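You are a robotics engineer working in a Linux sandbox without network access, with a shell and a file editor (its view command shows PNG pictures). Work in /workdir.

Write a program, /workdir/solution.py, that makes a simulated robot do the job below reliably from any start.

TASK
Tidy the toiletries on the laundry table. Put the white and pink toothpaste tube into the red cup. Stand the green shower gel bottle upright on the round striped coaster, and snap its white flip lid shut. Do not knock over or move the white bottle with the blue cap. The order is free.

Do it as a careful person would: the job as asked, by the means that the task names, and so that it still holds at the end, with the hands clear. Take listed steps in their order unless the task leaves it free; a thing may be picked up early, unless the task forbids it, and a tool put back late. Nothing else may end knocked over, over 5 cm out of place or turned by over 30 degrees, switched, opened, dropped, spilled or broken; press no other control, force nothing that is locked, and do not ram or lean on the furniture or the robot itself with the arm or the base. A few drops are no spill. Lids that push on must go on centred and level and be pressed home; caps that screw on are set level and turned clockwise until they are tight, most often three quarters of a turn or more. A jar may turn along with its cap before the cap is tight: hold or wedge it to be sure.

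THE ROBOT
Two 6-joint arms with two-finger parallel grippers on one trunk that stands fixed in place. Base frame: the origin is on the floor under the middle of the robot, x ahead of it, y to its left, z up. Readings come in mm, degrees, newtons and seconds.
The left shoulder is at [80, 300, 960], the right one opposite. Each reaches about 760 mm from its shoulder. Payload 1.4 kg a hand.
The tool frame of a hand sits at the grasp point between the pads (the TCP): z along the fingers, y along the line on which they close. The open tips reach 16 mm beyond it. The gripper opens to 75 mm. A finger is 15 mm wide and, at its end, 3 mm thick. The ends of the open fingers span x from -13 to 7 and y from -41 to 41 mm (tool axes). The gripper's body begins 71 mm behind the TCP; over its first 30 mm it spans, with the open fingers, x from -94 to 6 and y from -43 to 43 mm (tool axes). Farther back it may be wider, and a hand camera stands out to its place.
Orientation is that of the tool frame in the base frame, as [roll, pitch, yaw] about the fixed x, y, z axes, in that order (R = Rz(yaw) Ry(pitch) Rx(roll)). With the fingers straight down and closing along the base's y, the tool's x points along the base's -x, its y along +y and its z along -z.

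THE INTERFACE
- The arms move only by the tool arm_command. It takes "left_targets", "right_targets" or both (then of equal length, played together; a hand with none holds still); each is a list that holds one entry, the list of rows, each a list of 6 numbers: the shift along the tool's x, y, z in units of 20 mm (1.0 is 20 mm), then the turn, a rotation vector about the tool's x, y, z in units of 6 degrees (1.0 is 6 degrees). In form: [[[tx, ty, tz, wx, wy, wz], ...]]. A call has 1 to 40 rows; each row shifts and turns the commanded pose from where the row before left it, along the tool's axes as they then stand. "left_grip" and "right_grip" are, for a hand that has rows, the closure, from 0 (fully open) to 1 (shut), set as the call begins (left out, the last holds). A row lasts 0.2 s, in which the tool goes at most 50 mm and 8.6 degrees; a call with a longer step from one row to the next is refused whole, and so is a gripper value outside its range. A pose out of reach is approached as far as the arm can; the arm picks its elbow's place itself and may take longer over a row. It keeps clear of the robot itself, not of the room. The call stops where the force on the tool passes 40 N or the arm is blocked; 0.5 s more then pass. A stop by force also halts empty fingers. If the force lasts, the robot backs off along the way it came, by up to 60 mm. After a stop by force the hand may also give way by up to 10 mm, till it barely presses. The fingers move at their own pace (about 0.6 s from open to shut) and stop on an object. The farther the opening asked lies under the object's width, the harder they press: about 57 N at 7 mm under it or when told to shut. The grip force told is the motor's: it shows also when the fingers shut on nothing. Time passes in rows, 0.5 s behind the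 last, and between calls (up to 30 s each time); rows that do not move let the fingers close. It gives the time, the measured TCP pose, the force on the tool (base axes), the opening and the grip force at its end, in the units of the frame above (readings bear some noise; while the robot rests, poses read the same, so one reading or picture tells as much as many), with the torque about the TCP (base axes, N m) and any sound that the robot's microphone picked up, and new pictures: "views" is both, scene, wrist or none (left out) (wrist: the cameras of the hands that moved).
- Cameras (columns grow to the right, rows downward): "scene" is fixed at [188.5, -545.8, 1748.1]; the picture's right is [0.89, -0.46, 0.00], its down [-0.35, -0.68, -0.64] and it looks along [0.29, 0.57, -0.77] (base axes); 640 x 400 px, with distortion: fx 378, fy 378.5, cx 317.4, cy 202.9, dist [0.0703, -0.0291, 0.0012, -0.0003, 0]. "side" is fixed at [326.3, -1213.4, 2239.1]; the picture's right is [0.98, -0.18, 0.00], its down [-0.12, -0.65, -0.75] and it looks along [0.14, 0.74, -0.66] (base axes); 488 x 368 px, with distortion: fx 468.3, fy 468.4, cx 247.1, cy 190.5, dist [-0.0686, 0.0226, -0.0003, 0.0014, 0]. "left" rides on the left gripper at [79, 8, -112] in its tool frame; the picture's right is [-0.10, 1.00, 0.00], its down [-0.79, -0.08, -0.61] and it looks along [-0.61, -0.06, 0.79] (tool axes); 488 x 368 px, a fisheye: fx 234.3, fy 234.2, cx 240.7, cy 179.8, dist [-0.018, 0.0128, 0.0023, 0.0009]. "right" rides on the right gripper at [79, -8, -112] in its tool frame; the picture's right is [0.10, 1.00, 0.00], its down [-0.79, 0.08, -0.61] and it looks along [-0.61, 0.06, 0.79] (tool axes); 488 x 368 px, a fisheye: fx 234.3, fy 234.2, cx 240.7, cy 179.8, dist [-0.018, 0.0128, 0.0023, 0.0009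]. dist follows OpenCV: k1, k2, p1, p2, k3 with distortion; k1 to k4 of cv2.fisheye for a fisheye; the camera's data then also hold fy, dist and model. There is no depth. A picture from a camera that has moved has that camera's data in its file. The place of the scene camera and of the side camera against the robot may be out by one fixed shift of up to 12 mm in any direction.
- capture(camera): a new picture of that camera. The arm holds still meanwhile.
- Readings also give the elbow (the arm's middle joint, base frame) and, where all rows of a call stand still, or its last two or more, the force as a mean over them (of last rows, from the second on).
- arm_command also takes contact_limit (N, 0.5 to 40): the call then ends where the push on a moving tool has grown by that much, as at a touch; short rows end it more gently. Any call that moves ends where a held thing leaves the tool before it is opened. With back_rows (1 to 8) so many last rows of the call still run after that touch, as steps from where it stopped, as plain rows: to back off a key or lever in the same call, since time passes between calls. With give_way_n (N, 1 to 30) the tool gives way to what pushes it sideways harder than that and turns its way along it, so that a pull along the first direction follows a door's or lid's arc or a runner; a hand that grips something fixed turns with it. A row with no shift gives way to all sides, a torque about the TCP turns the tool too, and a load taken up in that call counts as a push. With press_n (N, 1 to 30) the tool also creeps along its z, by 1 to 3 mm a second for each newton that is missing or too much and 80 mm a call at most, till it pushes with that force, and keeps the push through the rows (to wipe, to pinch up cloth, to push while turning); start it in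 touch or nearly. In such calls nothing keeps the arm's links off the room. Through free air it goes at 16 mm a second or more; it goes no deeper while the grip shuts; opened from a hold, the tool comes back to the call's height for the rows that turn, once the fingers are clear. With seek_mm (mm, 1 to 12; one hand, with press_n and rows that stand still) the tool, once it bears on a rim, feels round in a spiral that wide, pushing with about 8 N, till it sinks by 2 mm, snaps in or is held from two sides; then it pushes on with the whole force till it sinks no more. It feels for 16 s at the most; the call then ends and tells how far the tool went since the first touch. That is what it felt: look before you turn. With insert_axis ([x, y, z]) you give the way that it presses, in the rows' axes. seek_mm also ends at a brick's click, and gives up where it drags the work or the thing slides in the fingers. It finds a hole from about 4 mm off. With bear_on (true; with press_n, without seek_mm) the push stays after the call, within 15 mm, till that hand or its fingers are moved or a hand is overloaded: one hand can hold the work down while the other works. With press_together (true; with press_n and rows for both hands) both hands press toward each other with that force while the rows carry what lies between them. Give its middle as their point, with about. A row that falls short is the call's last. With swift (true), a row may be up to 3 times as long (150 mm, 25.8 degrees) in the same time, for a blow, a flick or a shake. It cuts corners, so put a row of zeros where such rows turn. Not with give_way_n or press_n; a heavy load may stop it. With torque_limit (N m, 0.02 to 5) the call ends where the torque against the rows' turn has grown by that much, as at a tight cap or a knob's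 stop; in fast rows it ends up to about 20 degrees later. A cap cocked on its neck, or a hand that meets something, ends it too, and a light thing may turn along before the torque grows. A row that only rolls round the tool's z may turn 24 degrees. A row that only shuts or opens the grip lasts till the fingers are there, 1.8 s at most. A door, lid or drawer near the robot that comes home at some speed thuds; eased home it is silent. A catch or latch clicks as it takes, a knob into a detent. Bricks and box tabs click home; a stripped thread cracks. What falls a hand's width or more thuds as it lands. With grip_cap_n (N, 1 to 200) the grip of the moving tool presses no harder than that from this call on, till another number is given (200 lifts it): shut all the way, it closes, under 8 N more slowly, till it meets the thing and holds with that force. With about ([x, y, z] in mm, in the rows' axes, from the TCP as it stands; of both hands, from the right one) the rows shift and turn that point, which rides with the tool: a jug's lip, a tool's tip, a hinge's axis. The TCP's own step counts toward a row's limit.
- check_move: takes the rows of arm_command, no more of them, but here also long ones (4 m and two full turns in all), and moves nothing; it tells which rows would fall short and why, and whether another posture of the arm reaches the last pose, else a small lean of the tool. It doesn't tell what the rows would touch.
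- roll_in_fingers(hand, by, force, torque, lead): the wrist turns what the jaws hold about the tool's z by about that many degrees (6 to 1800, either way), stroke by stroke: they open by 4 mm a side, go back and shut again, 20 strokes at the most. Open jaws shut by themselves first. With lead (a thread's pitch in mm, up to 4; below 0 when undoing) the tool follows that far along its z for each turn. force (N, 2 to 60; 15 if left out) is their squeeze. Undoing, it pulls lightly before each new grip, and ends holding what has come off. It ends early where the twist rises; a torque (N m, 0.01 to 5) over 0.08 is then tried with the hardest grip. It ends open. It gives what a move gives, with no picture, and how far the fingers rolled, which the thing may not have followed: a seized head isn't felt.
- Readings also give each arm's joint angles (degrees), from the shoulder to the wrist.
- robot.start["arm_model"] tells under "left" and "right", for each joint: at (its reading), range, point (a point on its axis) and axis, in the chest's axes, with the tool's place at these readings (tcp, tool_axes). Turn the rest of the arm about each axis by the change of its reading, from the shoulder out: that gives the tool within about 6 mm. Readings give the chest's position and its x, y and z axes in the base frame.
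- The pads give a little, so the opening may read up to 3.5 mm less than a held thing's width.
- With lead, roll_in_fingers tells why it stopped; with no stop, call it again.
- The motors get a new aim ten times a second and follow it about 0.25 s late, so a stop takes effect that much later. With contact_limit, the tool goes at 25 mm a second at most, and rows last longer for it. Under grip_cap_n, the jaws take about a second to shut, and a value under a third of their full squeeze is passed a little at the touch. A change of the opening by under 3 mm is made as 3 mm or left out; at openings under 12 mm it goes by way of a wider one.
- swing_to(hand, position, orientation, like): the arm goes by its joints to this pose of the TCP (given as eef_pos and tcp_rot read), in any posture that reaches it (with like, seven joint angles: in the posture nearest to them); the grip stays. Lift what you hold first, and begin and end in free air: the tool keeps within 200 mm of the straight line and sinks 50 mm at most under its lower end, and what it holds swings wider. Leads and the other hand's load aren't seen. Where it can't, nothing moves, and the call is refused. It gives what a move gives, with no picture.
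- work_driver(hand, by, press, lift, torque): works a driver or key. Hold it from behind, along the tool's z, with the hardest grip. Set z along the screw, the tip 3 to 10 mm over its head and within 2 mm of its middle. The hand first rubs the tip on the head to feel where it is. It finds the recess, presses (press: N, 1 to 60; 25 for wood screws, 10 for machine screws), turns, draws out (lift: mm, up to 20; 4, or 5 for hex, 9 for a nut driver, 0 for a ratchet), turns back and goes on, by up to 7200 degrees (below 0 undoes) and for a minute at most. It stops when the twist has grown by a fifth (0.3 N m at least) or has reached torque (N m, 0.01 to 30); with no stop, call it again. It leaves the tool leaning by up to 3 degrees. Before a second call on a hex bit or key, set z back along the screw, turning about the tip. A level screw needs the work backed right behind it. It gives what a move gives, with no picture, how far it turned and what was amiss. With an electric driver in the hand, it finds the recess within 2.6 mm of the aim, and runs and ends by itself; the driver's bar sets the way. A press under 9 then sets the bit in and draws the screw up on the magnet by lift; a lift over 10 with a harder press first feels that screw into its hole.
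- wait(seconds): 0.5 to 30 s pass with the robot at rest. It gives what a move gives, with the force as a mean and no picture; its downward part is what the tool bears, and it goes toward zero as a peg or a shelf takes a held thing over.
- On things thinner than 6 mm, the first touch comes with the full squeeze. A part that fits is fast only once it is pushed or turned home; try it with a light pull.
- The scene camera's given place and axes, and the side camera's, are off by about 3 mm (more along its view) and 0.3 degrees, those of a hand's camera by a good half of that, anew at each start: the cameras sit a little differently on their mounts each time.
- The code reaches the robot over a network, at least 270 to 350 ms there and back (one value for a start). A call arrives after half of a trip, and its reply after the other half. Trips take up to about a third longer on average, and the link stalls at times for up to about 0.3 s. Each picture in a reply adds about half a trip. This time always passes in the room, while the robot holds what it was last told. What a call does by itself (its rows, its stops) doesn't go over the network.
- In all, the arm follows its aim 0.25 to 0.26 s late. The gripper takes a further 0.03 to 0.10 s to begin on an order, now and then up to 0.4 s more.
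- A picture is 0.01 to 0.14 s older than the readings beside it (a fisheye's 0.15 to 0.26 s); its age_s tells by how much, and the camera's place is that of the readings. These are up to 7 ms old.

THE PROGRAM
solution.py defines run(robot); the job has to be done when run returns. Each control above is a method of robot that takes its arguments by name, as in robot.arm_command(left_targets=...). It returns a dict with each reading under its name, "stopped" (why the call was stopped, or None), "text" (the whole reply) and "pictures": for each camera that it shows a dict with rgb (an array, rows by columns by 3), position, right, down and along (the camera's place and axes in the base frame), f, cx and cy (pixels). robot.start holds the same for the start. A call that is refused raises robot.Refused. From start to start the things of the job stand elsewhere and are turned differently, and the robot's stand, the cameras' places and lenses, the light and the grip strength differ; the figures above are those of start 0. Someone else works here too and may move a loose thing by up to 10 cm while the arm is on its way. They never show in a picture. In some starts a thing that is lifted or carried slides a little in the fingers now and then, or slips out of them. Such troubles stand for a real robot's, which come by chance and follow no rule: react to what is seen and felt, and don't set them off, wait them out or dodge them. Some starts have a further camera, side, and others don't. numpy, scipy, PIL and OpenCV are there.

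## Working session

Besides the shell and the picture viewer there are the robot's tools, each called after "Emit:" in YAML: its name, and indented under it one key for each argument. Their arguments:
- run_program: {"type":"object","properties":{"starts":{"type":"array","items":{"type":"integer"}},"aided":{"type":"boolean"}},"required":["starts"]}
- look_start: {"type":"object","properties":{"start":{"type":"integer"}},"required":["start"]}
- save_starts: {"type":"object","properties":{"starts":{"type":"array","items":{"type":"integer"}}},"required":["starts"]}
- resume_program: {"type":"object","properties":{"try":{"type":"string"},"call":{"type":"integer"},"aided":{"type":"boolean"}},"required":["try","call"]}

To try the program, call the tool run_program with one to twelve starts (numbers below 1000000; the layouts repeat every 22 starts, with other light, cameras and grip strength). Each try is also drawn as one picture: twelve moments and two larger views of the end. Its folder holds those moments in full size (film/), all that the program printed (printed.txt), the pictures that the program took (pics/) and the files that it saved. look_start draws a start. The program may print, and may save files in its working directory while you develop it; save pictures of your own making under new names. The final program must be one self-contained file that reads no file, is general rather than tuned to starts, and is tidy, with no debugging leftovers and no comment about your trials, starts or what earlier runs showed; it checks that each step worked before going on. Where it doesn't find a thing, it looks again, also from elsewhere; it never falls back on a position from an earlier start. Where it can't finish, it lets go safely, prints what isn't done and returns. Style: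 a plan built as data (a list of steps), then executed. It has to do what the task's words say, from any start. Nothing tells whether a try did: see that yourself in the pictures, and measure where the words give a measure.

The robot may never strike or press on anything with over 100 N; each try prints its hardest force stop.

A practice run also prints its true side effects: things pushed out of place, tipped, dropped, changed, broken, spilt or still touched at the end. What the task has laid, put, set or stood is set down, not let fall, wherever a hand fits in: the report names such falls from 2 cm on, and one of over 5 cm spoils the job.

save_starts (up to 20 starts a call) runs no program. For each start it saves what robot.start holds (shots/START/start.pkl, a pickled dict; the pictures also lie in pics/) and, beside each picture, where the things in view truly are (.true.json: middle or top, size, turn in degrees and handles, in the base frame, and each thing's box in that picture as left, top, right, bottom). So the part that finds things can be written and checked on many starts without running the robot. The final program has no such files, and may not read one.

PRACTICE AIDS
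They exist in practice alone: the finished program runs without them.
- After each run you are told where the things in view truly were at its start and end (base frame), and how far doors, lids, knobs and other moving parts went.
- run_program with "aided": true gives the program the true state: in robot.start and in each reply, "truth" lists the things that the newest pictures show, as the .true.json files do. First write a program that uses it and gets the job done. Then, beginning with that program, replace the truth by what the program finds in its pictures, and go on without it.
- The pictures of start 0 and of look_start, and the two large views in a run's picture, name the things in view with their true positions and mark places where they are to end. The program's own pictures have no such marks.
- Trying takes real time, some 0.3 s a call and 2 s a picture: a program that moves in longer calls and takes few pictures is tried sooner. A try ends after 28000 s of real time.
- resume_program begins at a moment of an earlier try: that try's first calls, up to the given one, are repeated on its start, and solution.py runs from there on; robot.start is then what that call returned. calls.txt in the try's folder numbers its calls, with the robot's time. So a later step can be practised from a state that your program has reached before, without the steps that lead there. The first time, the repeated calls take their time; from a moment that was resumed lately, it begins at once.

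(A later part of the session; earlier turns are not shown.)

```bash
cd /workdir && cat src/3_view.py src/4_arm.py
```

```text
# ---------------------------------------------------------------- pictures

TELLING = (GREEN, RED, GLAZE, PINK, BLUE, STRIPED)      # colours that tell a thing from its surroundings
# How much of an edge of each colour is usually found. The cup's glaze mirrors the table.
CRISPNESS = {WHITE: 0.45, GREEN: 0.65, RED: 0.9, GLAZE: 0.28, PINK: 0.47, BLUE: 0.9, DARK: 0.62}


def told_pose(picture):
    axes = np.column_stack([picture[k] for k in ("right", "down", "along")])
    return pose(picture["position"], Rotation.from_matrix(axes).as_matrix())


class View:
    """One picture, sorted into colours, with its camera's pose and the arms that may be in its way."""

    def __init__(self, picture, camera, arms):
        self.lens, self.pose = picture, camera
        self.balls, self.radii = map(np.concatenate, zip(*(arm.balls(arm.pose, arm.opening) for arm in arms)))
        self.balls, self.radii = self.balls[self.radii > 20], self.radii[self.radii > 20]

        rgb = np.asarray(picture["rgb"], np.float32)
        some = rgb[::3, ::3].reshape(-1, 3)
        light = some.mean(1)
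        pale = (np.ptp(some, axis=1) < 0.35 * some.max(1)) & (light >= np.percentile(light, 55))
        white = np.median(some[pale], 0) if pale.any() else np.float32(180)
        self.rgb = cv2.GaussianBlur(rgb / white, (0, 0), 0.6)
        top = self.rgb.max(-1)
        r, g, b = np.moveaxis(self.rgb, -1, 0) / (top + 0.06)
        vivid = np.ptp(self.rgb, axis=-1) / (top + 0.06)
        green, blue = ramp(g - np.maximum(r, b), 0.15, 0.35), ramp(b - np.maximum(r, g), 0.15, 0.35)
        red = ramp(r - g, 0.35, 0.5) * ramp(b - g, 0.08, 0.02)
        self.colours = {
            WHITE: ramp(top, 0.3, 0.42) * ramp(vivid, 0.25, 0.12),
            GREEN: green,
            RED: red,
            GLAZE: red,
            PINK: ramp(r - g, 0.08, 0.2) * ramp(r - g, 0.62, 0.52)
            * ramp((b - g + 0.02) / (abs(r - g) + 0.05), -0.1, 0.2),
            BLUE: blue,
            DARK: ramp(top, 0.55, 0.35) * (1 - np.maximum(green, blue)),
            STRIPED: np.maximum(self.stripes(2.5), self.stripes(6)),
        }
        self.blurred = {colour: cv2.blur(share, (3, 3)) for colour, share in self.colours.items()}
        self.blurred[PINK] = cv2.dilate(self.colours[PINK], np.ones((3, 3), np.uint8))
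        hands = ramp(top, 0.33, 0.25) * ramp(vivid, 0.45, 0.3)
        cabinet = ramp(g - b, 0.17, 0.22) * ramp(r - g, 0.1, 0.15) * ramp(r - g, 0.5, 0.42)
        self.blind = np.maximum(hands, cv2.morphologyEx(cabinet, cv2.MORPH_OPEN, np.ones((9, 9), np.uint8)))

    def stripes(self, blur):
        """Where the picture is full of contrast and, on the whole, of a warm brown."""
        mean = cv2.GaussianBlur(self.rgb, (0, 0), blur)
        top = mean.max(-1) + 0.06
        r, g, b = np.moveaxis(mean, -1, 0) / top
        contrast = cv2.GaussianBlur(np.linalg.norm(self.rgb - mean, axis=-1), (0, 0), blur) / top
        return (ramp(abs(r - g - 0.21), 0.14, 0.08) * ramp(abs(g - b - 0.17), 0.13, 0.07)
                * ramp(contrast, 0.08, 0.13))

    @property
    def eye(self):
        return self.pose[:3, 3]

    def pixels(self, points):
        x, y, z = np.moveaxis((points - self.eye) @ self.pose[:3, :3], -1, 0)
        k = self.lens["dist"]
        if self.lens["model"] == "fisheye":
            r = np.hypot(x, y) + 1e-9
            angle = np.arctan2(r, z)
            gain = angle * np.polyval([k[3], k[2], k[1], k[0], 1], angle ** 2) / r
            u, v, outside = x * gain, y * gain, angle > 1.1
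        else:
            x, y = x / np.maximum(z, 1), y / np.maximum(z, 1)
            r2 = x * x + y * y
            gain = np.polyval([k[4], k[1], k[0], 1], r2)
            u = x * gain + 2 * k[2] * x * y + k[3] * (r2 + 2 * x * x)
            v = y * gain + 2 * k[3] * x * y + k[2] * (r2 + 2 * y * y)
            outside = r2 > 1.6
        uv = np.stack([self.lens["f"] * u + self.lens["cx"], self.lens["fy"] * v + self.lens["cy"]], -1)
        return np.where(outside[..., None], -99, uv).astype(np.float32)

    @staticmethod
    def read(image, pixels, outside=0):
        return cv2.remap(image, pixels[..., 0], pixels[..., 1], cv2.INTER_LINEAR, borderValue=outside)

    def pixel_size(self, points):
        return np.linalg.norm(points - self.eye, axis=-1) / self.lens["f"]

    def shows(self, points, things=(), own=None):
        """Which of the points lie in the picture, hidden neither by the things nor by an arm."""
        uv = self.pixels(points)
        free = ((uv > 1) & (uv < np.array(self.rgb.shape[1::-1]) - 2)).all(1)
        ray = points - self.eye
        along = np.clip((self.balls - self.eye) @ ray.T / (ray ** 2).sum(1), 0, 1)
        miss = np.linalg.norm(self.eye + along[..., None] * ray - self.balls[:, None], axis=-1)
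        free &= (miss > self.radii[:, None]).all(0)
        for shape, T in (part for thing in things for part in thing.parts()):
            if shape is not own and free.any():
                back = inverse(T)
                free[free] = ~shape.hides(apply(back, self.eye), apply(back, points[free]))
        return free

    def edges(self, thing, things, reach, only=None):
        """Looks for the thing's edges within reach pixels of where its pose puts them.

        Gives the points, their outward normals, and for each: by how many pixels the picture's
        edge lies farther out, how sure that is, its length in pixels as far as it shows, and how
        sure such an edge usually is.
        """
        found = []
        for shape, T in thing.parts():
            if only in (None, shape):
                points, out, colour, length = shape.outline(apply(inverse(T), self.eye))
                points, out = apply(T, points), out @ T[:3, :3].T
                keep = (colour != WHITE) | (reach <= 4)
                keep[keep] = self.shows(points[keep], things, shape)
                found.append((points[keep], out[keep], colour[keep], length[keep]))
        points, out, colour, length = map(np.concatenate, zip(*found))
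        if not len(points):
            return points, out, length, length, length, length
        size = self.pixel_size(points)
        ladder = np.arange(-reach - 2, reach + 2.1, 0.5)
        uv = self.pixels(points[:, None] + ladder[:, None] * (out * size[:, None])[:, None])
        rgb, blind = self.read(self.rgb, uv), self.read(self.blind, uv, 1)
        own, usual = np.zeros_like(blind), np.zeros(len(points))
        for c in np.unique(colour):
            own[colour == c], usual[colour == c] = self.read(self.colours[c], uv[colour == c]), CRISPNESS[c]

        white = (colour == WHITE)[:, None]
        step = np.linalg.norm(rgb[:, 5:-3] - rgb[:, 3:-5], axis=-1)
        sure = (np.maximum(own[:, 1:-7], own[:, 2:-6])
                * np.where(white, 1, 1 - np.minimum(own[:, 7:-1], own[:, 8:]))
                * (1 - np.maximum(blind[:, 7:-1], blind[:, 8:]))
                * np.where(white, 0.6 * ramp(step, 0.012, 0.07), ramp(step, 0.03, 0.12)))
        sure = sure[:, 1:-1] * (step[:, 1:-1] >= step[:, :-2]) * (step[:, 1:-1] > step[:, 2:])
        ladder, n = ladder[5:-5], np.arange(len(points))
        best = np.argmax(sure * np.sqrt(step[:, 1:-1]) / (1 + (1.5 * ladder / reach) ** 2), 1)
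        a, b, c = (step[n, best + i] for i in range(3))
        off = ladder[best] + 0.25 * np.clip((a - c) / np.minimum(a - 2 * b + c, -1e-9), -1, 1)
        shown = 1 - blind[:, blind.shape[1] // 2 + 3]
        return points, out, off, sure[n, best], length / size * shown, usual

    def match(self, thing, things, only=None):
        """Pixels of the thing's outline that the picture bears out, and how many it should."""
        points, _, off, sure, length, usual = self.edges(thing, things, 3, only)
        slack = np.hypot(0.8, 1.0 / self.pixel_size(points))
        return np.array([length @ (sure * np.exp(-0.5 * (off / slack) ** 2)), length @ usual])

    def colour_match(self, thing, things):
        """Pixels of the thing's coloured faces that have their colour, and all that should show."""
        sums = np.zeros(2)
        for shape, T in thing.parts():
            facing = (shape.normal * unit(apply(inverse(T), self.eye) - shape.centre)).sum(1)
            k = np.flatnonzero((facing > 0.3) & np.isin(shape.colour, TELLING))[::3]
            k = k[self.shows(apply(T, shape.centre[k]), things, shape)]
            if len(k):
                points = apply(T, shape.centre[k])
                uv = self.pixels(points)[None]
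                area = 3 * shape.area[k] * facing[k] / self.pixel_size(points) ** 2
                area = area * (1 - self.read(self.blind, uv, 1)[0])
                sums += area @ self.read(self.colours[shape.colour[k[0]]], uv)[0], area.sum()
        return sums


def edge_equations(view, thing, things, reach):
    """What the view says about the thing: normal equations over the steps of both poses."""
    points, out, off, sure, length, _ = view.edges(thing, things, reach)
    size = view.pixel_size(points)
    weight = (sure * np.minimum(length, 6) / 12 / (0.5 ** 2 + (0.5 / size) ** 2)
              / (1 + (off / (0.3 * reach)) ** 2) * min(1, (4 / reach) ** 2))
    slope = np.c_[out, np.cross(points - thing.place, out),
                  -out, -np.cross(points - view.eye, out)] / size[:, None]
    return slope.T @ (slope * weight[:, None]), slope.T @ (weight * off)


# ---------------------------------------------------------------- the arms

BASES = {"left": np.array([60.0, 300, 960]), "right": np.array([60.0, -300, 960])}
SHOULDER, UPPER_ARM, FOREARM, WRIST_LINK = 20.0, 264.0, 252.2, 74.0
ELBOW_BEND = 13.76 * RAD                        # the elbow's reading when the arm is straight
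WRIST_TO_TCP = np.array([44.0, 0, 166.4])
JOINT_RANGES = np.array([[-100, -88, 21.5, -87.5, -87.5, -117], [100, 118, 175, 87.5, 87.5, 117]]) * RAD
ROOM_WORTH = np.array([1, 1, 0.6, 1, 1, 1])     # near the stretch, the elbow's degrees add little reach
STIFFNESS = np.array([80, 80, 80, 10, 10, 10]) * 1000.0         # of the joints, N mm a radian
MOST_WIND_UP = 16 * RAD                         # beyond this a joint counts as blocked
LINK_RADIUS = 40.0
FRICTION = 0.3 * RAD                            # a joint stops about this short of its command
STICKS_WITHIN = 40.0                            # near the stretch, the tool may stick this far off
FULLY_OPEN = 75.0
FINGERTIP = np.array([6.0, 0, 16])              # the lowest edge of the shut fingers
FINGER_FLANK = np.array([7.0, 0, 2])            # a point on their flat underside
OPEN_TIPS = np.array([(x, y, 16.0) for x in (-13, 7) for y in (-41, 41)])

# Balls (x, y, z, radius) that cover a finger (y counted from its pad) and the rest of the hand.
FINGER_BALLS = np.array([(-3, 2, 9, 9), (-6, 6, -8, 11), (-7, 11, -28, 13), (-28, 9, -28, 12),
                         (-8, 16, -52, 15), (-35, 16, -52, 15), (-60, 15, -55, 15), (-82, 15, -58, 14)])
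HAND_BALLS = np.array([(x, y, -88, 22) for x in (-14, -44, -74) for y in (-23, 23)]
                      + [(-44, 0, z, 34) for z in (-125, -165, -205)]
                      + [(20, 0, -125, 12), (50, 0, -125, 12), (87, 0, -124, 23)])


def joint_angles(side, T):
    """Joint angles (radians) for poses of the tool; out of reach, the arm is straight."""
    wrist = T[..., :3, 3] - T[..., :3, :3] @ WRIST_TO_TCP - BASES[side]
    x, z = T[..., :3, 0], T[..., :3, 2]
    ahead = unit(wrist * [1, 1, 0])
    sideways = np.arcsin(np.clip((z * np.cross(UP, ahead)).sum(-1), -1, 1))
    pitch = (np.arctan2((z * ahead).sum(-1), z[..., 2]) + np.pi / 3) % (2 * np.pi) - np.pi / 3
    out = (wrist * ahead).sum(-1) - SHOULDER - WRIST_LINK * np.sin(pitch)
    high = wrist[..., 2] - WRIST_LINK * np.cos(pitch)
    far = np.hypot(out, high)

    def corner(a, b, opposite):
        return np.arccos(np.clip((a * a + b * b - opposite ** 2) / (2 * a * b), -1, 1))

    shoulder = np.arctan2(out, high) - corner(UPPER_ARM, far, FOREARM)
    elbow = np.pi - corner(UPPER_ARM, FOREARM, far) + ELBOW_BEND
    unrolled = ahead * np.cos(pitch)[..., None] - UP * np.sin(pitch)[..., None]
    roll = np.arctan2((x * np.cross(z, unrolled)).sum(-1), (x * unrolled).sum(-1))
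    angles = [bearing(ahead) * RAD, shoulder, elbow, pitch - shoulder - elbow, sideways, roll]
    return np.stack(angles, -1)


def skeleton(side, angles):
    """For joint angles: a point on each joint's axis, the axes, and the tool's pose."""
    heading, shoulder, elbow, nod, sideways, roll = np.moveaxis(angles, -1, 0)[..., None]
    ahead = np.concatenate([np.cos(heading), np.sin(heading), 0 * heading], -1)
    across = np.cross(UP, ahead)

    def along(pitch):
        return ahead * np.sin(pitch) + UP * np.cos(pitch)

    pitch = shoulder + elbow + nod
    points = list(itertools.accumulate([
        BASES[side] + 0 * ahead, SHOULDER * ahead, UPPER_ARM * along(shoulder),
        FOREARM * along(shoulder + elbow - ELBOW_BEND), WRIST_LINK * along(pitch), 0 * ahead]))
    z = along(pitch) * np.cos(sideways) + across * np.sin(sideways)
    unrolled = along(pitch + np.pi / 2)
    x = unrolled * np.cos(roll) + np.cross(z, unrolled) * np.sin(roll)
    axes = np.stack([x, np.cross(z, x), z], -1)
    return (np.stack(points, -2), np.stack([UP + 0 * z, across, across, across, -unrolled, z], -2),
            pose(points[-1] + axes @ WRIST_TO_TCP, axes))


def links(points):
    """Middles of balls along the upper arm and the forearm."""
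    part = np.linspace(0, 1, 6)[:, None]
    return np.concatenate([points[..., i, None, :] * (1 - part) + points[..., i + 1, None, :] * part
                           for i in (1, 2)], -2)


def levers(side, T, point):
    """The torque on each joint for each newton that this point of the tool lifts."""
    points, axes, _ = skeleton(side, joint_angles(side, T))
    place = T[..., :3, :3] @ point + T[..., :3, 3]
    return np.cross(axes, place[..., None, :] - points)[..., 2]


class Arm:
    """One arm. Its poses are true ones: the readings with the estimated errors taken out."""

    def __init__(self, robot, side):
        self.robot, self.side, self.base = robot, side, BASES[side]
        self.home = pose(self.base + [200, 0, 170], pointing(-self.base[1] / 15, 50))
        self.errors = np.zeros(9)               # offsets of the six joints, then a fixed shift
        self.rest = np.zeros(6)                 # what these left unexplained at the last look
        self.held, self.grip = None, None       # the thing in the hand and its pose in the tool
        self.lift = 0.0                         # upward force that the command is set to exert
        self.clicked = False                    # whether a click has been heard
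        self.adrift = False                     # whether a stop has left the command only roughly known
        self.take(robot.start)
        self.command = self.reading             # the pose that the arm was last told to take
        self.mount = inverse(self.reading) @ told_pose(robot.start["pictures"][side])

    def take(self, reply):
        self.reply = reply
        self.reading = pose(reply[self.side + "_eef_pos"], turn("xyz", reply[self.side + "_tcp_rot"]))
        self.opening = reply[self.side + "_opening"]
        self.clicked |= "click" in str(reply.get("heard"))

    def model(self):
        angles = joint_angles(self.side, self.reading) + self.errors[:6]
        points, axes, tool = skeleton(self.side, angles)
        return points + self.errors[6:], axes, shifted(tool, self.errors[6:])

    def first_doubt(self):
        """Covariance of the errors: the wrist is degrees off, yet the tool's first place is good."""
        points, axes, tool = self.model()
        mix = np.diag(np.r_[np.array([0.6, 0.6, 0.7, 2.6, 2.2, 2.6]) * RAD, 2.5, 2.5, 2.5])
        mix[6:, :6] = -np.cross(axes, tool[:3, 3] - points).T @ mix[:6, :6]
        return mix @ mix.T

    @property
    def pose(self):
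        return nudged(self.model()[2], self.rest)

    @property
    def weight(self):
        return self.held.kind["weight"] if self.held else 0.0

    def angles_for(self, T, lift=0.0):
        """The joint angles to ask for so that the tool truly comes to T, exerting this lift.

        The joints are springs: they have to be wound up by the torque that they are to give.
        """
        point = FINGERTIP if self.held is None else apply(self.grip, self.held.kind["middle"] * UP)
        T = shifted(nudged(T, -self.rest), -self.errors[6:])
        return (joint_angles(self.side, T) - self.errors[:6]
                + lift * levers(self.side, T, point) / STIFFNESS)

    def leeway(self, T, lift=0.0):
        """For poses of the tool: the least room that is left in any joint, in degrees."""
        angles = self.angles_for(T, lift)
        room = np.minimum(angles - JOINT_RANGES[0], JOINT_RANGES[1] - angles) / RAD
        return (room * ROOM_WORTH).min(-1)

    def balls(self, T, opening):
        """For poses of the tool: middles and radii of balls that cover the arm, from the tips back."""
        finger = FINGER_BALLS + [0, opening / 2, 0, 0]
        hand = np.r_[np.c_[finger, finger * [1, -1, 1, 1]].reshape(-1, 4), HAND_BALLS]
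        points, axes, _ = skeleton(self.side, joint_angles(self.side, T))
        motor = points[..., 4:5, :] + 68 * axes[..., 4:5, :]
        middles = np.concatenate([placed(T, hand[:, :3]), motor, links(points)], -2)
        return middles, np.r_[hand[:, 3], np.full(middles.shape[-2] - len(hand), LINK_RADIUS)]

    def send(self, way, stride=25.0, lift=None, trim=None, **options):
        """Sends the tool through these poses, while the lift changes evenly to a new one.

        Gives the reason if the move ended early.
        """
        poses = [self.pose]
        for goal in way:
            poses += list(between(poses[-1], goal, stride, stride / 4))
        lift = self.weight if lift is None else lift
        poses += [poses[-1]] * (int(abs(lift - self.lift) / 2) + 2 - len(poses))
        lifts = np.linspace(self.lift, lift, len(poses))[:, None]
        angles = self.angles_for(np.array(poses), lifts)
        if trim is None:
            trim = np.clip(angles[-1] - angles[max(len(angles) - 3, 0)], -FRICTION, FRICTION)
        self.lift = lift
        return self.play(skeleton(self.side, np.clip(angles[1:] + trim, *JOINT_RANGES))[2], **options)

    def play(self, aims, still=1, opening=None, **options):
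        """Leads the command through these poses, in rows; gives the reason if that ended early."""
        poses = [self.command]
        for aim in aims:
            poses += list(between(poses[-1], aim, 45, 8))
        poses = np.array(poses + [poses[-1]] * still)
        steps = inverse(poses[:-1]) @ poses[1:]
        twists = Rotation.from_matrix(steps[:, :3, :3]).as_rotvec(degrees=True)
        rows = np.c_[steps[:, :3, 3] / 20, twists / 6].round(6).tolist()
        if opening is not None:
            options[self.side + "_grip"] = float(np.clip(1 - opening / FULLY_OPEN, 0, 1))
        for first in range(0, len(rows), 40):
            reply = self.robot.arm_command(**{self.side + "_targets": [rows[first:first + 40]]}, **options)
            self.take(reply)
            if reply["stopped"] or "out of reach" in reply["text"]:
                self.lift, self.adrift = 0.0 if reply["stopped"] else self.lift, True
                self.command = skeleton(self.side, self.angles_for(self.pose, self.lift))[2]
                return reply["stopped"] or "a pose is out of reach"
        self.command = poses[-1]
        return None

    def move(self, way, **options):
        """Like send, but a stop is trouble, unless the soft arm has merely stuck close to its goal."""
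        stopped = self.send(way, **options)
        if stopped and not ("blocked" in stopped and effort(self.pose, way[-1]) < STICKS_WITHIN):
            raise Trouble(f"the {self.side} arm stopped: {stopped}")

    def anchor(self):
        """In free air after a stop: gives the arm its command outright, so that it is known again."""
        if self.adrift:
            with suppress(self.robot.Refused):
                angles = Rotation.from_matrix(self.command[:3, :3]).as_euler("xyz", degrees=True)
                self.take(self.robot.swing_to(hand=self.side, position=self.command[:3, 3].tolist(),
                                              orientation=angles.tolist(),
                                              like=list(self.reply[self.side + "_joint angles"])))
                self.adrift = bool(self.reply["stopped"])

    def settle(self, goal, within=2.0):
        """Takes out what friction has left between the tool, in free air, and its goal."""
        for _ in range(3):
            if effort(self.pose, goal) > within:
                lag = self.angles_for(goal) - self.angles_for(self.pose)
                told = joint_angles(self.side, self.command) - self.angles_for(goal, self.lift)
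                self.move([goal], trim=np.clip(told + 0.8 * lag, -4 * FRICTION, 4 * FRICTION))

    def fingers(self, opening, **options):
        """Opens or shuts the fingers while the arm stands still."""
        self.play([], still=5, opening=opening, **options)
```

```bash
cd /workdir && cat src/5_world.py src/6_ways.py
```

```text
# ---------------------------------------------------------------- what is where

STANDS = spread(40, 40, 0.5, 0.3, 0.3, 40)      # how freely a thing that rests is first fitted
LOOSE = spread(25, 25, 6, 10, 10, 25)           # the same for one that lies or leans
SET_DOWN = spread(6, 6, 1, 0.7, 0.7, 8)
HELD = spread(6, 6, 8, 5, 5, 8)
WANDER = spread(1, 1, 0, 0, 0, 1.5)             # doubt added to a resting thing at each look
ARM_REST = spread(1.6, 1.6, 1.6, 0.4, 0.4, 0.4)    # error of a hand that joint offsets don't explain
SEARCH_GRID = np.stack(np.meshgrid(np.arange(280, 1020, 6.0), np.arange(-640, 560, 6.0), [0.0]), -1)[:, :, 0]


class FixedCamera:
    def __init__(self, name, picture):
        self.name, self.pose, self.mount = name, told_pose(picture), pose()


class World:
    """A Kalman filter over the poses of the things and fixed cameras and the arms' joint offsets."""

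    def __init__(self, robot):
        self.robot = robot
        self.arms = {side: Arm(robot, side) for side in BASES}
        self.things = {name: Thing(name) for name in KINDS}
        self.cameras = [FixedCamera(name, picture) for name, picture in robot.start["pictures"].items()
                        if name not in BASES]
        nodes = [*self.cameras, *self.arms.values(), *self.things.values()]
        sizes = [9 if isinstance(node, Arm) else 6 for node in nodes]
        self.slot = dict(zip(nodes, np.split(np.arange(sum(sizes)), np.cumsum(sizes))))
        self.doubt = np.eye(sum(sizes))
        self.moved = np.zeros(sum(sizes))       # how far the present look has shifted the estimates
        for camera in self.cameras:
            self.forget(camera, spread(3.5, 3.5, 3.5, 0.35, 0.35, 0.35))
        for one, other in itertools.product(self.cameras, repeat=2):
            self.doubt[self.slot[one][:3], self.slot[other][:3]] += 6.0 ** 2
        for arm in self.arms.values():
            self.doubt[np.ix_(self.slot[arm], self.slot[arm])] = arm.first_doubt()
        self.views = {}

    def forget(self, node, variances):
        k = self.slot[node]
        self.doubt[k, :] = self.doubt[:, k] = self.moved[k] = 0
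        self.doubt[k, k] = variances

    @property
    def known(self):
        return [thing for thing in self.things.values() if thing.pose is not None]

    def holder(self, thing):
        return next((arm for arm in self.arms.values() if arm.held is thing), None)

    def release(self, arm):
        """Notes that the hand no longer holds its thing, which then rests on what is under it."""
        thing, arm.held, cup = arm.held, None, self.things["cup"]
        thing.pose = arm.pose @ arm.grip
        if thing.lean > 10 or cup.pose is not None and np.hypot(*(thing.place - cup.place)[:2]) < 45:
            self.forget(thing, HELD)
        else:
            yaw = turn("z", bearing(thing.pose[:3, 0]))
            thing.pose = self.supported(thing, pose([*thing.place[:2], TABLE], yaw))
            self.forget(thing, SET_DOWN)
        return thing

    def drop_denied(self):
        for thing in self.known:
            if thing.seen < 0:
                thing.pose = None

    def look(self, *arms, pictures=None):
        """Takes in new pictures from the fixed cameras and from the hands of these arms."""
        sources = {**{camera.name: camera for camera in self.cameras}, **{arm.side: arm for arm in arms}}
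        pictures = pictures or {name: self.robot.capture(camera=name)["pictures"][name] for name in sources}
        for arm in arms:
            arm.reading = told_pose(pictures[arm.side]) @ inverse(arm.mount)
        self.views = {source: View(pictures[name], source.pose @ source.mount,
                                   [arm for arm in self.arms.values() if arm is not source])
                      for name, source in sources.items()}

        for thing in self.known:
            arm = self.holder(thing)
            if arm:
                thing.pose = arm.pose @ arm.grip
                self.forget(thing, HELD)
            else:
                self.doubt[self.slot[thing], self.slot[thing]] += WANDER
        for arm in arms:
            if self.doubt[self.slot[arm][5], self.slot[arm][5]] > (2 * RAD) ** 2:
                self.align(arm)
        self.fuse((8, 6, 4, 3))
        for thing in [*self.things.values(), *(t for t in self.things.values() if t.pose is None)]:
            if (thing.pose is None or self.holder(thing) or self.verdict(thing) < 1) and self.search(thing):
                self.fuse((6, 4, 3))
        self.doubt, self.moved = self.fuse((3,)), 0 * self.moved
        for thing in self.known:
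            thing.seen = self.verdict(thing)
            arm = self.holder(thing)
            if arm:
                arm.grip = inverse(arm.pose) @ thing.pose
        bottle = self.things["bottle"]
        if bottle.pose is not None and (bottle.lid is None or bottle.seen > 0 and bottle.lid != 0):
            self.read_lid(bottle)

    def match(self, thing, only=None):
        return sum(view.match(thing, self.known, only) for view in self.views.values())

    def merit(self, thing, only=None):
        """How much more speaks for the thing's pose than against it, in pixels of outline."""
        good, due = self.match(thing, only)
        return good - 0.45 * due

    def verdict(self, thing):
        """1 if the pictures bear out the thing's pose, -1 if they deny it, 0 if they leave it open."""
        good, due = self.match(thing)
        right, area = sum(view.colour_match(thing, self.known) for view in self.views.values())
        if good > 0.5 * due + 8:
            return int(right > 0.45 * area - 5)
        return -1 if good < 0.25 * due - 8 or right < 0.2 * area - 10 else 0

    def fit(self, thing, start, freedom, reaches):
        """Fits the thing alone, from this pose; gives its merit there."""
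        thing.pose = start
        for reach in reaches:
            H, g = np.diag(1 / freedom), -difference(thing.pose, start) / freedom
            for view in self.views.values():
                more_H, more_g = edge_equations(view, thing, self.known, reach)
                H, g = H + more_H[:6, :6], g + more_g[:6]
            thing.pose = nudged(thing.pose, np.linalg.solve(H, g))
        return self.merit(thing)

    def search(self, thing):
        """Searches for a better pose of the thing, near the old one first; tells whether it found one."""
        before, best = thing.pose, None
        least = -np.inf if before is None else self.merit(thing) + 18
        postures = [] if self.holder(thing) else list(thing.postures())
        for guesses in (list(self.near_guesses(thing)), self.table_guesses(thing, postures[:1], STANDS),
                        self.table_guesses(thing, postures[1:], LOOSE)):
            for start, freedom in guesses:
                merit = self.fit(thing, start, freedom, (12, 8, 5, 4, 3))
                if before is not None:
                    merit -= np.linalg.norm(thing.place - before[:3, 3]) / 12
                if merit > least and self.verdict(thing) > 0:
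                    least, best = merit, (thing.pose, freedom, self.match(thing))
            if best and best[2][0] > 0.75 * best[2][1] + 10:
                break
        thing.pose = best[0] if best else before
        if best:
            self.forget(thing, best[1])
        return bool(best)

    def near_guesses(self, thing):
        """Poses into which the thing may have slid or swung in the hand, or settled in the cup."""
        arm, cup = self.holder(thing), self.things["cup"]
        if arm:
            sure = self.verdict(thing) > 0
            for slide, swing in itertools.product(range(0, 49, 12), range(-96, 97, 12)):
                if abs(swing) <= (12 if sure else 36 if slide else 96):
                    yield arm.pose @ pose(axes=turn("y", swing)) @ backed(arm.grip, slide), HELD
        elif thing.name == "tube" and thing.pose is not None and cup.pose is not None:
            yaw = bearing(thing.pose[:3, 1]) - 90
            for toward, lean in [(0, 0), *((toward, 16) for toward in range(0, 360, 60))]:
                foot = turn("z", toward) @ [-lean / 2, 0, 5 + lean / 4]
                yield pose(cup.place + foot, turn("zyz", [yaw - toward, lean, toward])), HELD

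    def table_guesses(self, thing, groups, freedom):
        """Poses from these groups, at the places where the thing's colours best fit the pictures."""
        peaks = []
        for group in groups:
            scores = [sum(weight * view.read(view.blurred[colour],
                                             view.pixels(SEARCH_GRID + apply(group[0], spot)))
                          for *spot, colour, weight in thing.kind["clues"]).clip(0)
                      for view in self.views.values()]
            score = 0.6 * np.max(scores, 0) + 0.4 * np.mean(scores, 0)
            for _ in range(4 if len(groups) == 1 else 1):
                at = np.unravel_index(score.argmax(), score.shape)
                peaks.append((score[at], SEARCH_GRID[at], group))
                score[np.linalg.norm(SEARCH_GRID - SEARCH_GRID[at], axis=-1) < 45] = 0
        peaks.sort(key=lambda peak: -peak[0])
        for value, place, group in peaks[:7]:
            if value > max(0.15, 0.45 * peaks[0][0]):
                yield from ((self.supported(thing, shifted(T, place)), freedom) for T in group)

    def supported(self, thing, T):
        """A pose on the table, raised if the coaster is under it."""
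        coaster = self.things["coaster"]
        if thing is coaster or coaster.pose is None or np.hypot(*(T[:2, 3] - coaster.place[:2])) > 45:
            return T
        return shifted(T, COASTER_TOP * UP)

    def align(self, arm):
        """Roughly finds the joint offsets of an arm whose camera may still be degrees off."""
        view, freedom, tried = self.views[arm], spread(8, 8, 8, 4, 4, 4), []
        told = view.pose
        for x, y in ((0, 0), (4, 0), (-4, 0), (0, 4), (0, -4)):
            view.pose = told @ pose(axes=turn("xy", [x, y]))
            for reach in (24, 20, 14, 10, 6, 4, 3):
                H, g = np.diag(1 / freedom), -difference(view.pose, told) / freedom
                for thing in self.known:
                    more_H, more_g = edge_equations(view, thing, self.known, reach)
                    H, g = H + more_H[6:, 6:], g + more_g[6:]
                view.pose = nudged(view.pose, np.linalg.solve(H, g))
            tried.append((sum(view.match(thing, self.known)[0] for thing in self.known), view.pose))
        view.pose = max(tried, key=lambda t: t[0])[1]

    def fuse(self, reaches):
        """Fits all poses and offsets to the views together; gives the doubt that is then left."""
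        size = len(self.doubt)
        arms = [source for source in self.views if isinstance(source, Arm)]
        slot = {**self.slot, **{view: self.slot[source] for source, view in self.views.items()},
                **{self.views[arm]: size + 6 * i + np.arange(6) for i, arm in enumerate(arms)}}
        prior = np.linalg.inv(self.doubt)
        for reach in reaches:
            H, g = np.zeros((size + 6 * len(arms),) * 2), np.zeros(size + 6 * len(arms))
            H[:size, :size], g[:size] = prior, -prior @ self.moved
            for view, thing in itertools.product(self.views.values(), self.known):
                k = np.r_[slot[thing], slot[view]]
                more_H, more_g = edge_equations(view, thing, self.known, reach)
                H[np.ix_(k, k)] += more_H
                g[k] += more_g
            for arm in arms:
                view, (points, axes, tool) = self.views[arm], arm.model()
                k = np.r_[slot[arm], slot[view]]
                slope = np.c_[np.r_[np.cross(axes, view.eye - points).T, axes.T], np.eye(6, 3), -np.eye(6)]
                H[np.ix_(k, k)] += slope.T @ (slope / ARM_REST[:, None])
                g[k] += slope.T @ (difference(view.pose, tool @ arm.mount) / ARM_REST)
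            step = np.linalg.solve(H, g)
            self.moved += step[:size]
            for node in [*self.cameras, *self.known, *self.views.values()]:
                node.pose = nudged(node.pose, step[slot[node]])
            for arm in self.arms.values():
                arm.errors = arm.errors + step[slot[arm]]
        for arm in arms:
            arm.rest = difference(self.views[arm].pose @ inverse(arm.mount), arm.model()[2])
        return np.linalg.inv(H)[:size, :size]

    def read_lid(self, bottle):
        """Finds on which side the lid is hinged and how far it is open."""
        first, tried = bottle.pose, []
        for flip in (0, 180):
            bottle.pose = first @ pose(axes=turn("z", flip))
            labels = self.merit(bottle, SHAPES["gel"])
            for bottle.lid in range(5, 125, 5):
                tried.append((labels + self.merit(bottle, SHAPES["lid"]), bottle.pose, bottle.lid))
        _, bottle.pose, bottle.lid = max(tried, key=lambda t: t[0])


# ---------------------------------------------------------------- finding a way

class Room:
    """Tells how clear a pose is and finds ways between poses."""

    def __init__(self, world):
        self.world, self.random = world, np.random.default_rng(1)
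        self.first_places = {}
        self.note_table()

    def note_table(self):
        """Takes the corners of the table's part in use from where the things were first seen."""
        self.first_places = {**{thing: thing.place for thing in self.world.known}, **self.first_places}
        places = np.array([*self.first_places.values()]).reshape(-1, 3)
        self.low, self.high = places.min(0, initial=1000), places.max(0, initial=-1000)

    def free(self, spots, thing):
        """Which of these spots lie on the table, well clear of all but this thing."""
        inside = ((spots > self.low - 12) & (spots < self.high + 12))[..., :2].all(-1)
        gaps = [other.distance(spots) for other in self.world.known if other is not thing]
        return inside & (np.min(gaps, 0) > 50)

    def furniture(self, points):
        """Distance to the zones beside, behind and above the work."""
        x, y, z = np.moveaxis(points, -1, 0)
        ends = [apply(thing.pose, z * UP)[1] for thing in self.world.known for z in (0, 160)
                if not self.world.holder(thing)]
        left = max(420, self.high[1] + 130, max(ends, default=0) + 90)
        right = min(-385, self.low[1] - 115, min(ends, default=0) - 90)
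        return np.min([left - y, 890 - x,
                       np.maximum.reduce([y - right, 340 - x, z - 1180]),
                       np.maximum.reduce([left - 100 - y, 240 - x, 1285 - z]),
                       np.maximum(690 - x, 1285 - z)], 0)

    def clearance(self, arm, tools, opening, load=None, ignore=None, underway=False):
        """For poses of the tool: how far the arm and its load (thing, grip) keep from all else.

        Underway, the other arm counts where it is. At work it will be at home, and the
        fingertips may come close to the table.
        """
        middles, radii = arm.balls(tools, opening)
        if load is not None:
            ignore, grip = load
            skin = placed(tools, apply(grip, ignore.skin()))
            middles = np.concatenate([middles, skin], -2)
            radii = np.r_[radii, np.zeros(skin.shape[-2])]
        coaster = self.world.things["coaster"]
        ground = middles[..., 2] - TABLE + 5
        if coaster.pose is not None:
            ground = np.minimum(ground, coaster.distance(middles))
        if not underway:
            ground[..., :4] += 25
        gaps = [thing.distance(middles) for thing in self.world.known if thing not in (ignore, coaster)]
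        other = next(other for other in self.world.arms.values() if other is not arm)
        centres, sizes = other.balls(other.pose if underway else other.home, FULLY_OPEN)
        gaps.append((cdist(middles.reshape(-1, 3), centres) - sizes - 10).min(1).reshape(ground.shape))
        return (np.min([ground, self.furniture(middles), *gaps], 0) - radii).min(-1)

    def stopovers(self, arm, start, goal):
        """Poses that a way from start to goal might pass through; a load stays over the table."""
        ends, count, draw = np.array([start, goal]), 60, self.random.uniform
        near = [shifted(backed(ends, back), up * UP) for back in (0, 60) for up in (0, 40, 110)][1:]
        line = between(start, goal, 5, 2)
        some = line[self.random.integers(len(line), size=count)]
        places = some[:, :3, 3] + draw([-130, -130, 0], [60, 130, 0], (count, 3))
        places[:, 2] += 230 * draw(0, 1, count) ** 2
        heading = bearing(places - arm.base) + draw(-35, 35, count)
        if arm.held is None:
            axes = pointing(heading, draw(10, 70, count))
        else:
            axes = turn("z", (heading - bearing(some[:, :3, 1]) + 90)[:, None]) @ some[:, :3, :3]
        poses = np.concatenate([*near, pose(places, axes)])
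        nearest = -np.inf if arm.held is None else min(self.low[0], *ends[:, 0, 3]) - 15
        return poses[(np.hypot(*(poses[:, :2, 3] - arm.base[:2]).T) > 170) & (poses[:, 0, 3] > nearest)]

    def way(self, arm, goal, opening):
        """Poses that lead the tool to the goal, as clear of everything as can be had."""
        ends, load = np.array([arm.pose, goal]), arm.held and (arm.held, arm.grip)

        def spare(poses):
            return (self.clearance(arm, poses, opening, load, underway=True),
                    arm.leeway(poses, arm.weight))

        def passable(poses, margin):
            (gap, leeway), away = spare(poses), effort(poses[:, None], ends)
            return ((gap > (end_gaps - 2 + 0.2 * away).min(1, initial=margin))
                    & (leeway > (end_leeway - 0.5 + 0.03 * away).min(1, initial=2)))

        end_gaps, end_leeway = spare(ends)
        for margin in (28, 28, 18, 18, 10, 10):
            nodes = self.stopovers(arm, *ends)
            nodes = np.concatenate([ends, nodes[passable(nodes, margin)]])
            height = np.maximum(nodes[:, 2, 3] - ends[:, 2, 3].min(), 0) * (load is not None)
            cost = effort(nodes[:, None], nodes) * (1 + np.add.outer(height, height) / 150) + 30
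            path = cheapest_path(cost, lambda a, b: passable(between(*nodes[[a, b]], 12, 4), margin).all())
            if path:
                return list(nodes[path])
        raise Trouble(f"no clear way for the {arm.side} arm")


def cheapest_path(cost, is_open):
    """The nodes after node 0, up to node 1, on the cheapest path whose legs are all open."""
    shut, opened = 1e6, set()
    while True:
        total, onward = dijkstra(cost, indices=1, return_predecessors=True)
        if total[0] >= shut:
            return None
        path = [0]
        while path[-1] != 1:
            path.append(onward[path[-1]])
        for a, b in sorted(set(zip(path, path[1:])) - opened):
            if not is_open(a, b):
                cost[a, b] = cost[b, a] = shut
                break
            opened.add((a, b))
        else:
            return path[1:]
```

```bash
cd /workdir && cat src/7_choices.py
```

```text
# ---------------------------------------------------------------- where to grip, where to let go

Aims = namedtuple("Aims", "final entry cost")           # poses of a thing; it comes in by entry
Carry = namedtuple("Carry", "cost arm grasp")
Release = namedtuple("Release", "cost final entry")     # poses of the tool
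STAND_OFF = 65.0                                        # the hand comes and goes straight this far
HOVER = 25.0
NEAR = 14.0                                             # a pose this near needs no new look
HANDY = np.array([470.0, 0, TABLE])                     # both hands can turn every way near here
FOLDED = 20                                             # a lid open no wider can be pressed from above
LID_FRONT = np.array([0, -12, 187.5])                   # where the fingers meet the folded lid
YAWS = pose(axes=turn("z", np.arange(0, 360, 10)[:, None]))


def aims_at(arm, places, options):
    """Aims for an upright thing, turned any way, at or under these places.

    An option is (lean, shift, depth, rise, price): leaning and shifted toward the arm, to spare
    its reach, the foot ends depth under the place and comes in from rise over it.
    """
    places = np.reshape(places, (-1, 3))
    ahead, aims = pose(places, turn("z", bearing(places - arm.base)[:, None]))[:, None], []
    for lean, shift, depth, rise, price in options:
        T = (ahead @ pose([-shift, 0, 0], turn("y", -lean)) @ YAWS).reshape(-1, 4, 4)
        aims.append((backed(T, depth), backed(T, -rise), np.full(len(T), float(price))))
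    return Aims(*map(np.concatenate, zip(*aims)))


def on_coaster(room, arm, thing):
    return aims_at(arm, room.world.things["coaster"].place + COASTER_TOP * UP,
                   [(0, 0, 0, HOVER, 0), (0, 9, 0, HOVER, 15), (4, 9, 0, HOVER, 30)])


def in_cup(room, arm, thing):
    return aims_at(arm, room.world.things["cup"].place + CUP_RIM * UP,
                   [(0, 0, 81, 42, 0), (8, 5, 81, 42, 4), (15, 10, 80, 42, 10), (15, 10, 80, 24, 25),
                    (22, 12, 71, 25, 37), (0, 0, 68, 35, 30), (30, 12, 60, 28, 60)])


def right_below(room, arm, thing):
    spot = np.r_[thing.place[:2], TABLE]
    rise = np.clip(thing.place[2] - TABLE, 8, HOVER)
    free = room.free(spot, thing) or np.linalg.norm(spot - thing.taken_from) < 20
    return aims_at(arm, spot, [(0, 0, 0, rise, 0 if free else np.inf)])


def handy_spots(room, thing):
    x, y = grid(np.arange(room.low[0], room.high[0], 35), np.arange(room.low[1], room.high[1], 35))
    spots = np.stack([x, y, TABLE + 0 * x], -1)
    spots = spots[room.free(spots, thing) & (np.linalg.norm(spots - thing.place, axis=1) > 20)]
    return spots[np.linalg.norm(spots - HANDY, axis=1).argsort()[:60]]


def stood_handy(room, arm, thing):
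    aims = aims_at(arm, handy_spots(room, thing), [(0, 0, 0, HOVER, 0)])
    return aims._replace(cost=np.linalg.norm(aims.final[:, :3, 3] - HANDY, axis=1) / 10)


def laid_handy(room, arm, thing):
    """Aims for laying the thing down with its top toward the robot, so that a hand can stand it up."""
    axis, spots = np.outer([0, 80, 160], UP), handy_spots(room, thing)
    lying = max(list(thing.postures())[1], key=lambda T: T[2, :3] @ thing.pose[2, :3])
    turned = YAWS @ shifted(lying, -apply(lying, axis[1]) * [1, 1, 0])
    final = shifted(turned, (spots - TABLE * UP)[:, None]).reshape(-1, 4, 4)
    final = final[room.free(placed(final, axis), thing).all(1)]
    middle, top = placed(final, axis)[:, 1], final[:, :3, 2]
    cost = np.linalg.norm(middle - HANDY, axis=1) / 5 + 60 * (1 + (top * unit(middle - arm.base)).sum(1))
    return Aims(final, shifted(final, HOVER * UP), cost)


def standing_grasps(thing):
    """Poses of the tool in which its fingers can shut on the thing, and what speaks against each."""
    heights, deeper = ((158,), 8) if thing.name == "bottle" else ((112, 124), 0)
    heading, dip, height = grid(np.arange(0, 360, 10.0), np.arange(0, 65, 7.5), heights)
    tools = backed(pose(apply(thing.pose, np.outer(height, UP)), pointing(heading, dip)), -deeper)
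    askew = np.degrees(np.arccos(np.clip(abs(tools[:, :3, 1] @ thing.pose[:3, 1]), 0, 1)))
    if thing.name == "bottle":
        return tools, 12 * ramp(askew, 35, 10) + abs(dip - 25) / 5
    by_faces, by_edges = askew < 36, askew > 78
    cost = np.where(by_faces, askew / 2, 150 - askew) + abs(dip - 25) / 5 + (height - 112) / 4
    return tools[by_faces | by_edges], cost[by_faces | by_edges]


def lying_grasps(room, thing):
    """The same for a thing that lies, with the open tips just touching the table.

    Fingers that come askew turn the thing into line as they shut.
    """
    height, flip, slant, tilt, askew = grid(thing.kind["lying_grips"], (0, 180), range(-60, 61, 10),
                                            range(-24, 25, 6), range(-28, 29, 14))
    spot = apply(thing.pose, np.outer(height, UP))
    axes = pointing(bearing(thing.pose[:3, 2]) + askew, 90) @ turn("zyx", np.c_[flip, slant, tilt])
    tips, coaster = placed(pose(spot, axes), OPEN_TIPS), room.world.things["coaster"]
    ground = TABLE + (0 if coaster.pose is None else COASTER_TOP * (coaster.distance(tips) < 8))
    back = np.maximum((ground - 0.5 - tips[..., 2]).max(1), 0) / -axes[:, 2, 2]
    tools = backed(pose(spot, axes), back[:, None])
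    wide, deep = SHAPES[thing.kind["parts"][0]].half(height)
    bite = (spot[:, 2] - placed(tools, OPEN_TIPS * [1, 0, 1])[..., 2].min(1)
            - (wide - deep) * abs(np.sin(tilt * RAD)))
    palm = (thing.distance(placed(tools, HAND_BALLS[:, :3])) - HAND_BALLS[:, 3]).min(1)
    cost = abs(slant) / 10 + abs(tilt) / 2 + abs(askew) / 3 + 30 * ramp(bite, 13, 5) + 20 * ramp(palm, 15, 0)
    good = (bite > 5) & (palm > 1)
    return tools[good], cost[good]


def tightness(leeway, gap):
    """What speaks against poses that leave little leeway or clearance."""
    return np.where((leeway > 1.5) & (gap > 6),
                    25 * ramp(leeway, 15, 0) ** 2 + 40 * ramp(gap, 35, 5) ** 2, np.inf)


def detour(start, poses):
    """What speaks against going to these poses rather than staying at the start."""
    way = effort(start, poses)
    return way / 25 + 5 * ramp(way, NEAR, 2 * NEAR)


def best_release(room, arm, thing, grip, aims, start, limit=np.inf):
    """The best way to bring the thing, so held, to one of the aims, or None."""
    final, entry, best = aims.final @ inverse(grip), aims.entry @ inverse(grip), None
    ways = np.array([final, entry, backed(final, STAND_OFF)])
    leeway = arm.leeway(ways, np.array([0, thing.kind["weight"], 0])[:, None, None]).min(0)
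    cost = aims.cost + detour(start, entry)
    at_least = cost + tightness(leeway, np.inf)
    for k in np.array_split(at_least.argsort()[:150], 6):
        k = k[at_least[k] < limit]
        if len(k):
            gap = np.minimum(room.clearance(arm, ways[:, k], 60, ignore=thing).min(0),
                             room.clearance(arm, shifted(entry[k], 30 * UP), 0, (thing, grip)))
            total = cost[k] + tightness(leeway[k], gap)
            if total.min() < limit:
                limit, n = total.min(), k[total.argmin()]
                best = Release(limit, final[n], entry[n])
    return best


def best_carry(room, thing, goal):
    """The best arm and grasp with which to bring the thing to its goal, or None."""
    best, limit = None, np.inf
    tools, own_cost = lying_grasps(room, thing) if thing.lies else standing_grasps(thing)
    ways = np.array([tools, shifted(tools, HOVER * UP), backed(tools, STAND_OFF)])
    for arm in room.world.arms.values():
        leeway = arm.leeway(ways, np.array([0, thing.kind["weight"], 0])[:, None, None]).min(0)
        k, aims = np.flatnonzero(leeway > 0), goal(room, arm, thing)
        if not len(k) or not len(aims.cost):
            continue
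        gap = room.clearance(arm, ways[:, k], FULLY_OPEN, ignore=thing).min(0)
        cost = own_cost[k] + tightness(leeway[k], gap) + detour(arm.pose, ways[2, k])
        for grasp, so_far in zip(tools[k[cost.argsort()]], np.sort(cost)):
            if so_far >= limit:
                break
            grip = inverse(grasp) @ thing.pose
            release = best_release(room, arm, thing, grip, aims, grasp, limit - so_far)
            if release:
                limit = so_far + release.cost
                best = Carry(limit, arm, grasp)
    return best


def lid_arc(bottle, axes, angles):
    """Poses of the tool whose fingertips lie on the outside of the lid at these angles."""
    tips = apply(bottle.pose, [HINGE + turn("x", -angle) @ [0, -29, 7.4] for angle in angles])
    return pose(tips[:, None] - axes @ FINGERTIP, axes)


def cheapest(options):
    """The arm and the pose of least cost, from (arm, poses, costs) for each arm."""
    arm, poses, cost = min(options, key=lambda option: option[2].min(initial=np.inf))
    if cost.min(initial=np.inf) == np.inf:
        raise Trouble("no arm reaches it")
    return arm, poses[cost.argmin()]


def hoist_arc(thing, low, high):
    """Poses of the tool from low to high that swing a lying thing's top up about its foot."""
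    arc, foot = between(low, high, np.inf, np.inf, least=24), np.r_[thing.place[:2], TABLE]
    radius = np.linspace(*np.linalg.norm([low[:3, 3] - foot, high[:3, 3] - foot], axis=1), len(arc))
    return pose(foot + radius[:, None] * unit(arc[:, :3, 3] - foot), arc[:, :3, :3])


def hoists(room, thing):
    """For each arm: pairs of poses, to grip a lying thing's top and to hold it upright, and their costs."""
    low, own_cost = lying_grasps(room, thing)
    ways = np.array([low, backed(low, STAND_OFF)])
    high = pose([*thing.place[:2], TABLE + thing.kind["lying_grips"][0]],
                pointing(*grid(np.arange(0, 360, 15), (15, 30, 45, 60))))
    twist = np.degrees(np.arccos(np.clip(low[:, :3, 1] @ high[:, :3, 1].T, -1, 1)))
    for arm in room.world.arms.values():
        gap = room.clearance(arm, ways, FULLY_OPEN, ignore=thing).min(0)
        grip = own_cost + tightness(arm.leeway(ways).min(0), gap) + detour(arm.pose, ways[1])
        hold = tightness(arm.leeway(shifted(high, HOVER * UP), thing.kind["weight"]),
                         room.clearance(arm, high, 50, ignore=thing))
        cost = grip[:, None] + hold + np.where(twist < 80, twist / 3, np.inf)
        i, j = np.unravel_index(cost.argsort(None)[:100], cost.shape)
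        arcs = np.array([hoist_arc(thing, *pair)[3::4] for pair in zip(low[i], high[j])])
        passing = tightness(arm.leeway(arcs).min(1), room.clearance(arm, arcs, 50, ignore=thing).min(1))
        yield arm, np.stack([low[i], high[j]], 1), cost[i, j] + passing / 2


def folds(room, bottle):
    """For each arm: poses behind the open lid from which to fold it down, and their costs."""
    aside, dip = grid(np.arange(-60, 61, 10.0), np.arange(15, 61, 5.0))
    for arm in room.world.arms.values():
        axes = pointing(bearing(bottle.place - arm.base) + aside, dip)
        low, high = lid_arc(bottle, axes, [0, bottle.lid])
        start = shifted(high, 35 * bottle.pose[:3, :3] @ turn("x", -bottle.lid) @ UP)
        ways = np.array([low, high, start, shifted(high, HOVER * UP)])
        tight = tightness(arm.leeway(ways).min(0), room.clearance(arm, ways, 0, ignore=bottle).min(0))
        yield arm, start, tight + abs(dip - 30) / 5 + detour(arm.pose, start)


def presses(room, bottle):
    """For each arm: poses in which the shut fingers lie flat on the lid's front rim, and their costs.

    The wrist can press hardest with the hand turned far aside.
    """
    for arm in room.world.arms.values():
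        heading = bearing(bottle.place - arm.base) + np.arange(-65, 66, 2.5)
        from_hinge = -np.cos((heading - bearing(bottle.pose[:3, 1])) * RAD)
        axes = pointing(heading, 1 + 4 * from_hinge)
        touch = pose(apply(bottle.pose, LID_FRONT) - axes @ FINGER_FLANK, axes)
        ways = np.array([touch, shifted(touch, HOVER * UP)])
        leeway = np.minimum(arm.leeway(ways).min(0), arm.leeway(touch, -30) + 2)
        tight = tightness(leeway, room.clearance(arm, ways, 0, ignore=bottle).min(0))
        strength = MOST_WIND_UP / abs(levers(arm.side, touch, FINGER_FLANK) / STIFFNESS).max(-1)
        yield arm, touch, (tight + detour(arm.pose, ways[1])) / 5 - strength + 2 * from_hinge
```

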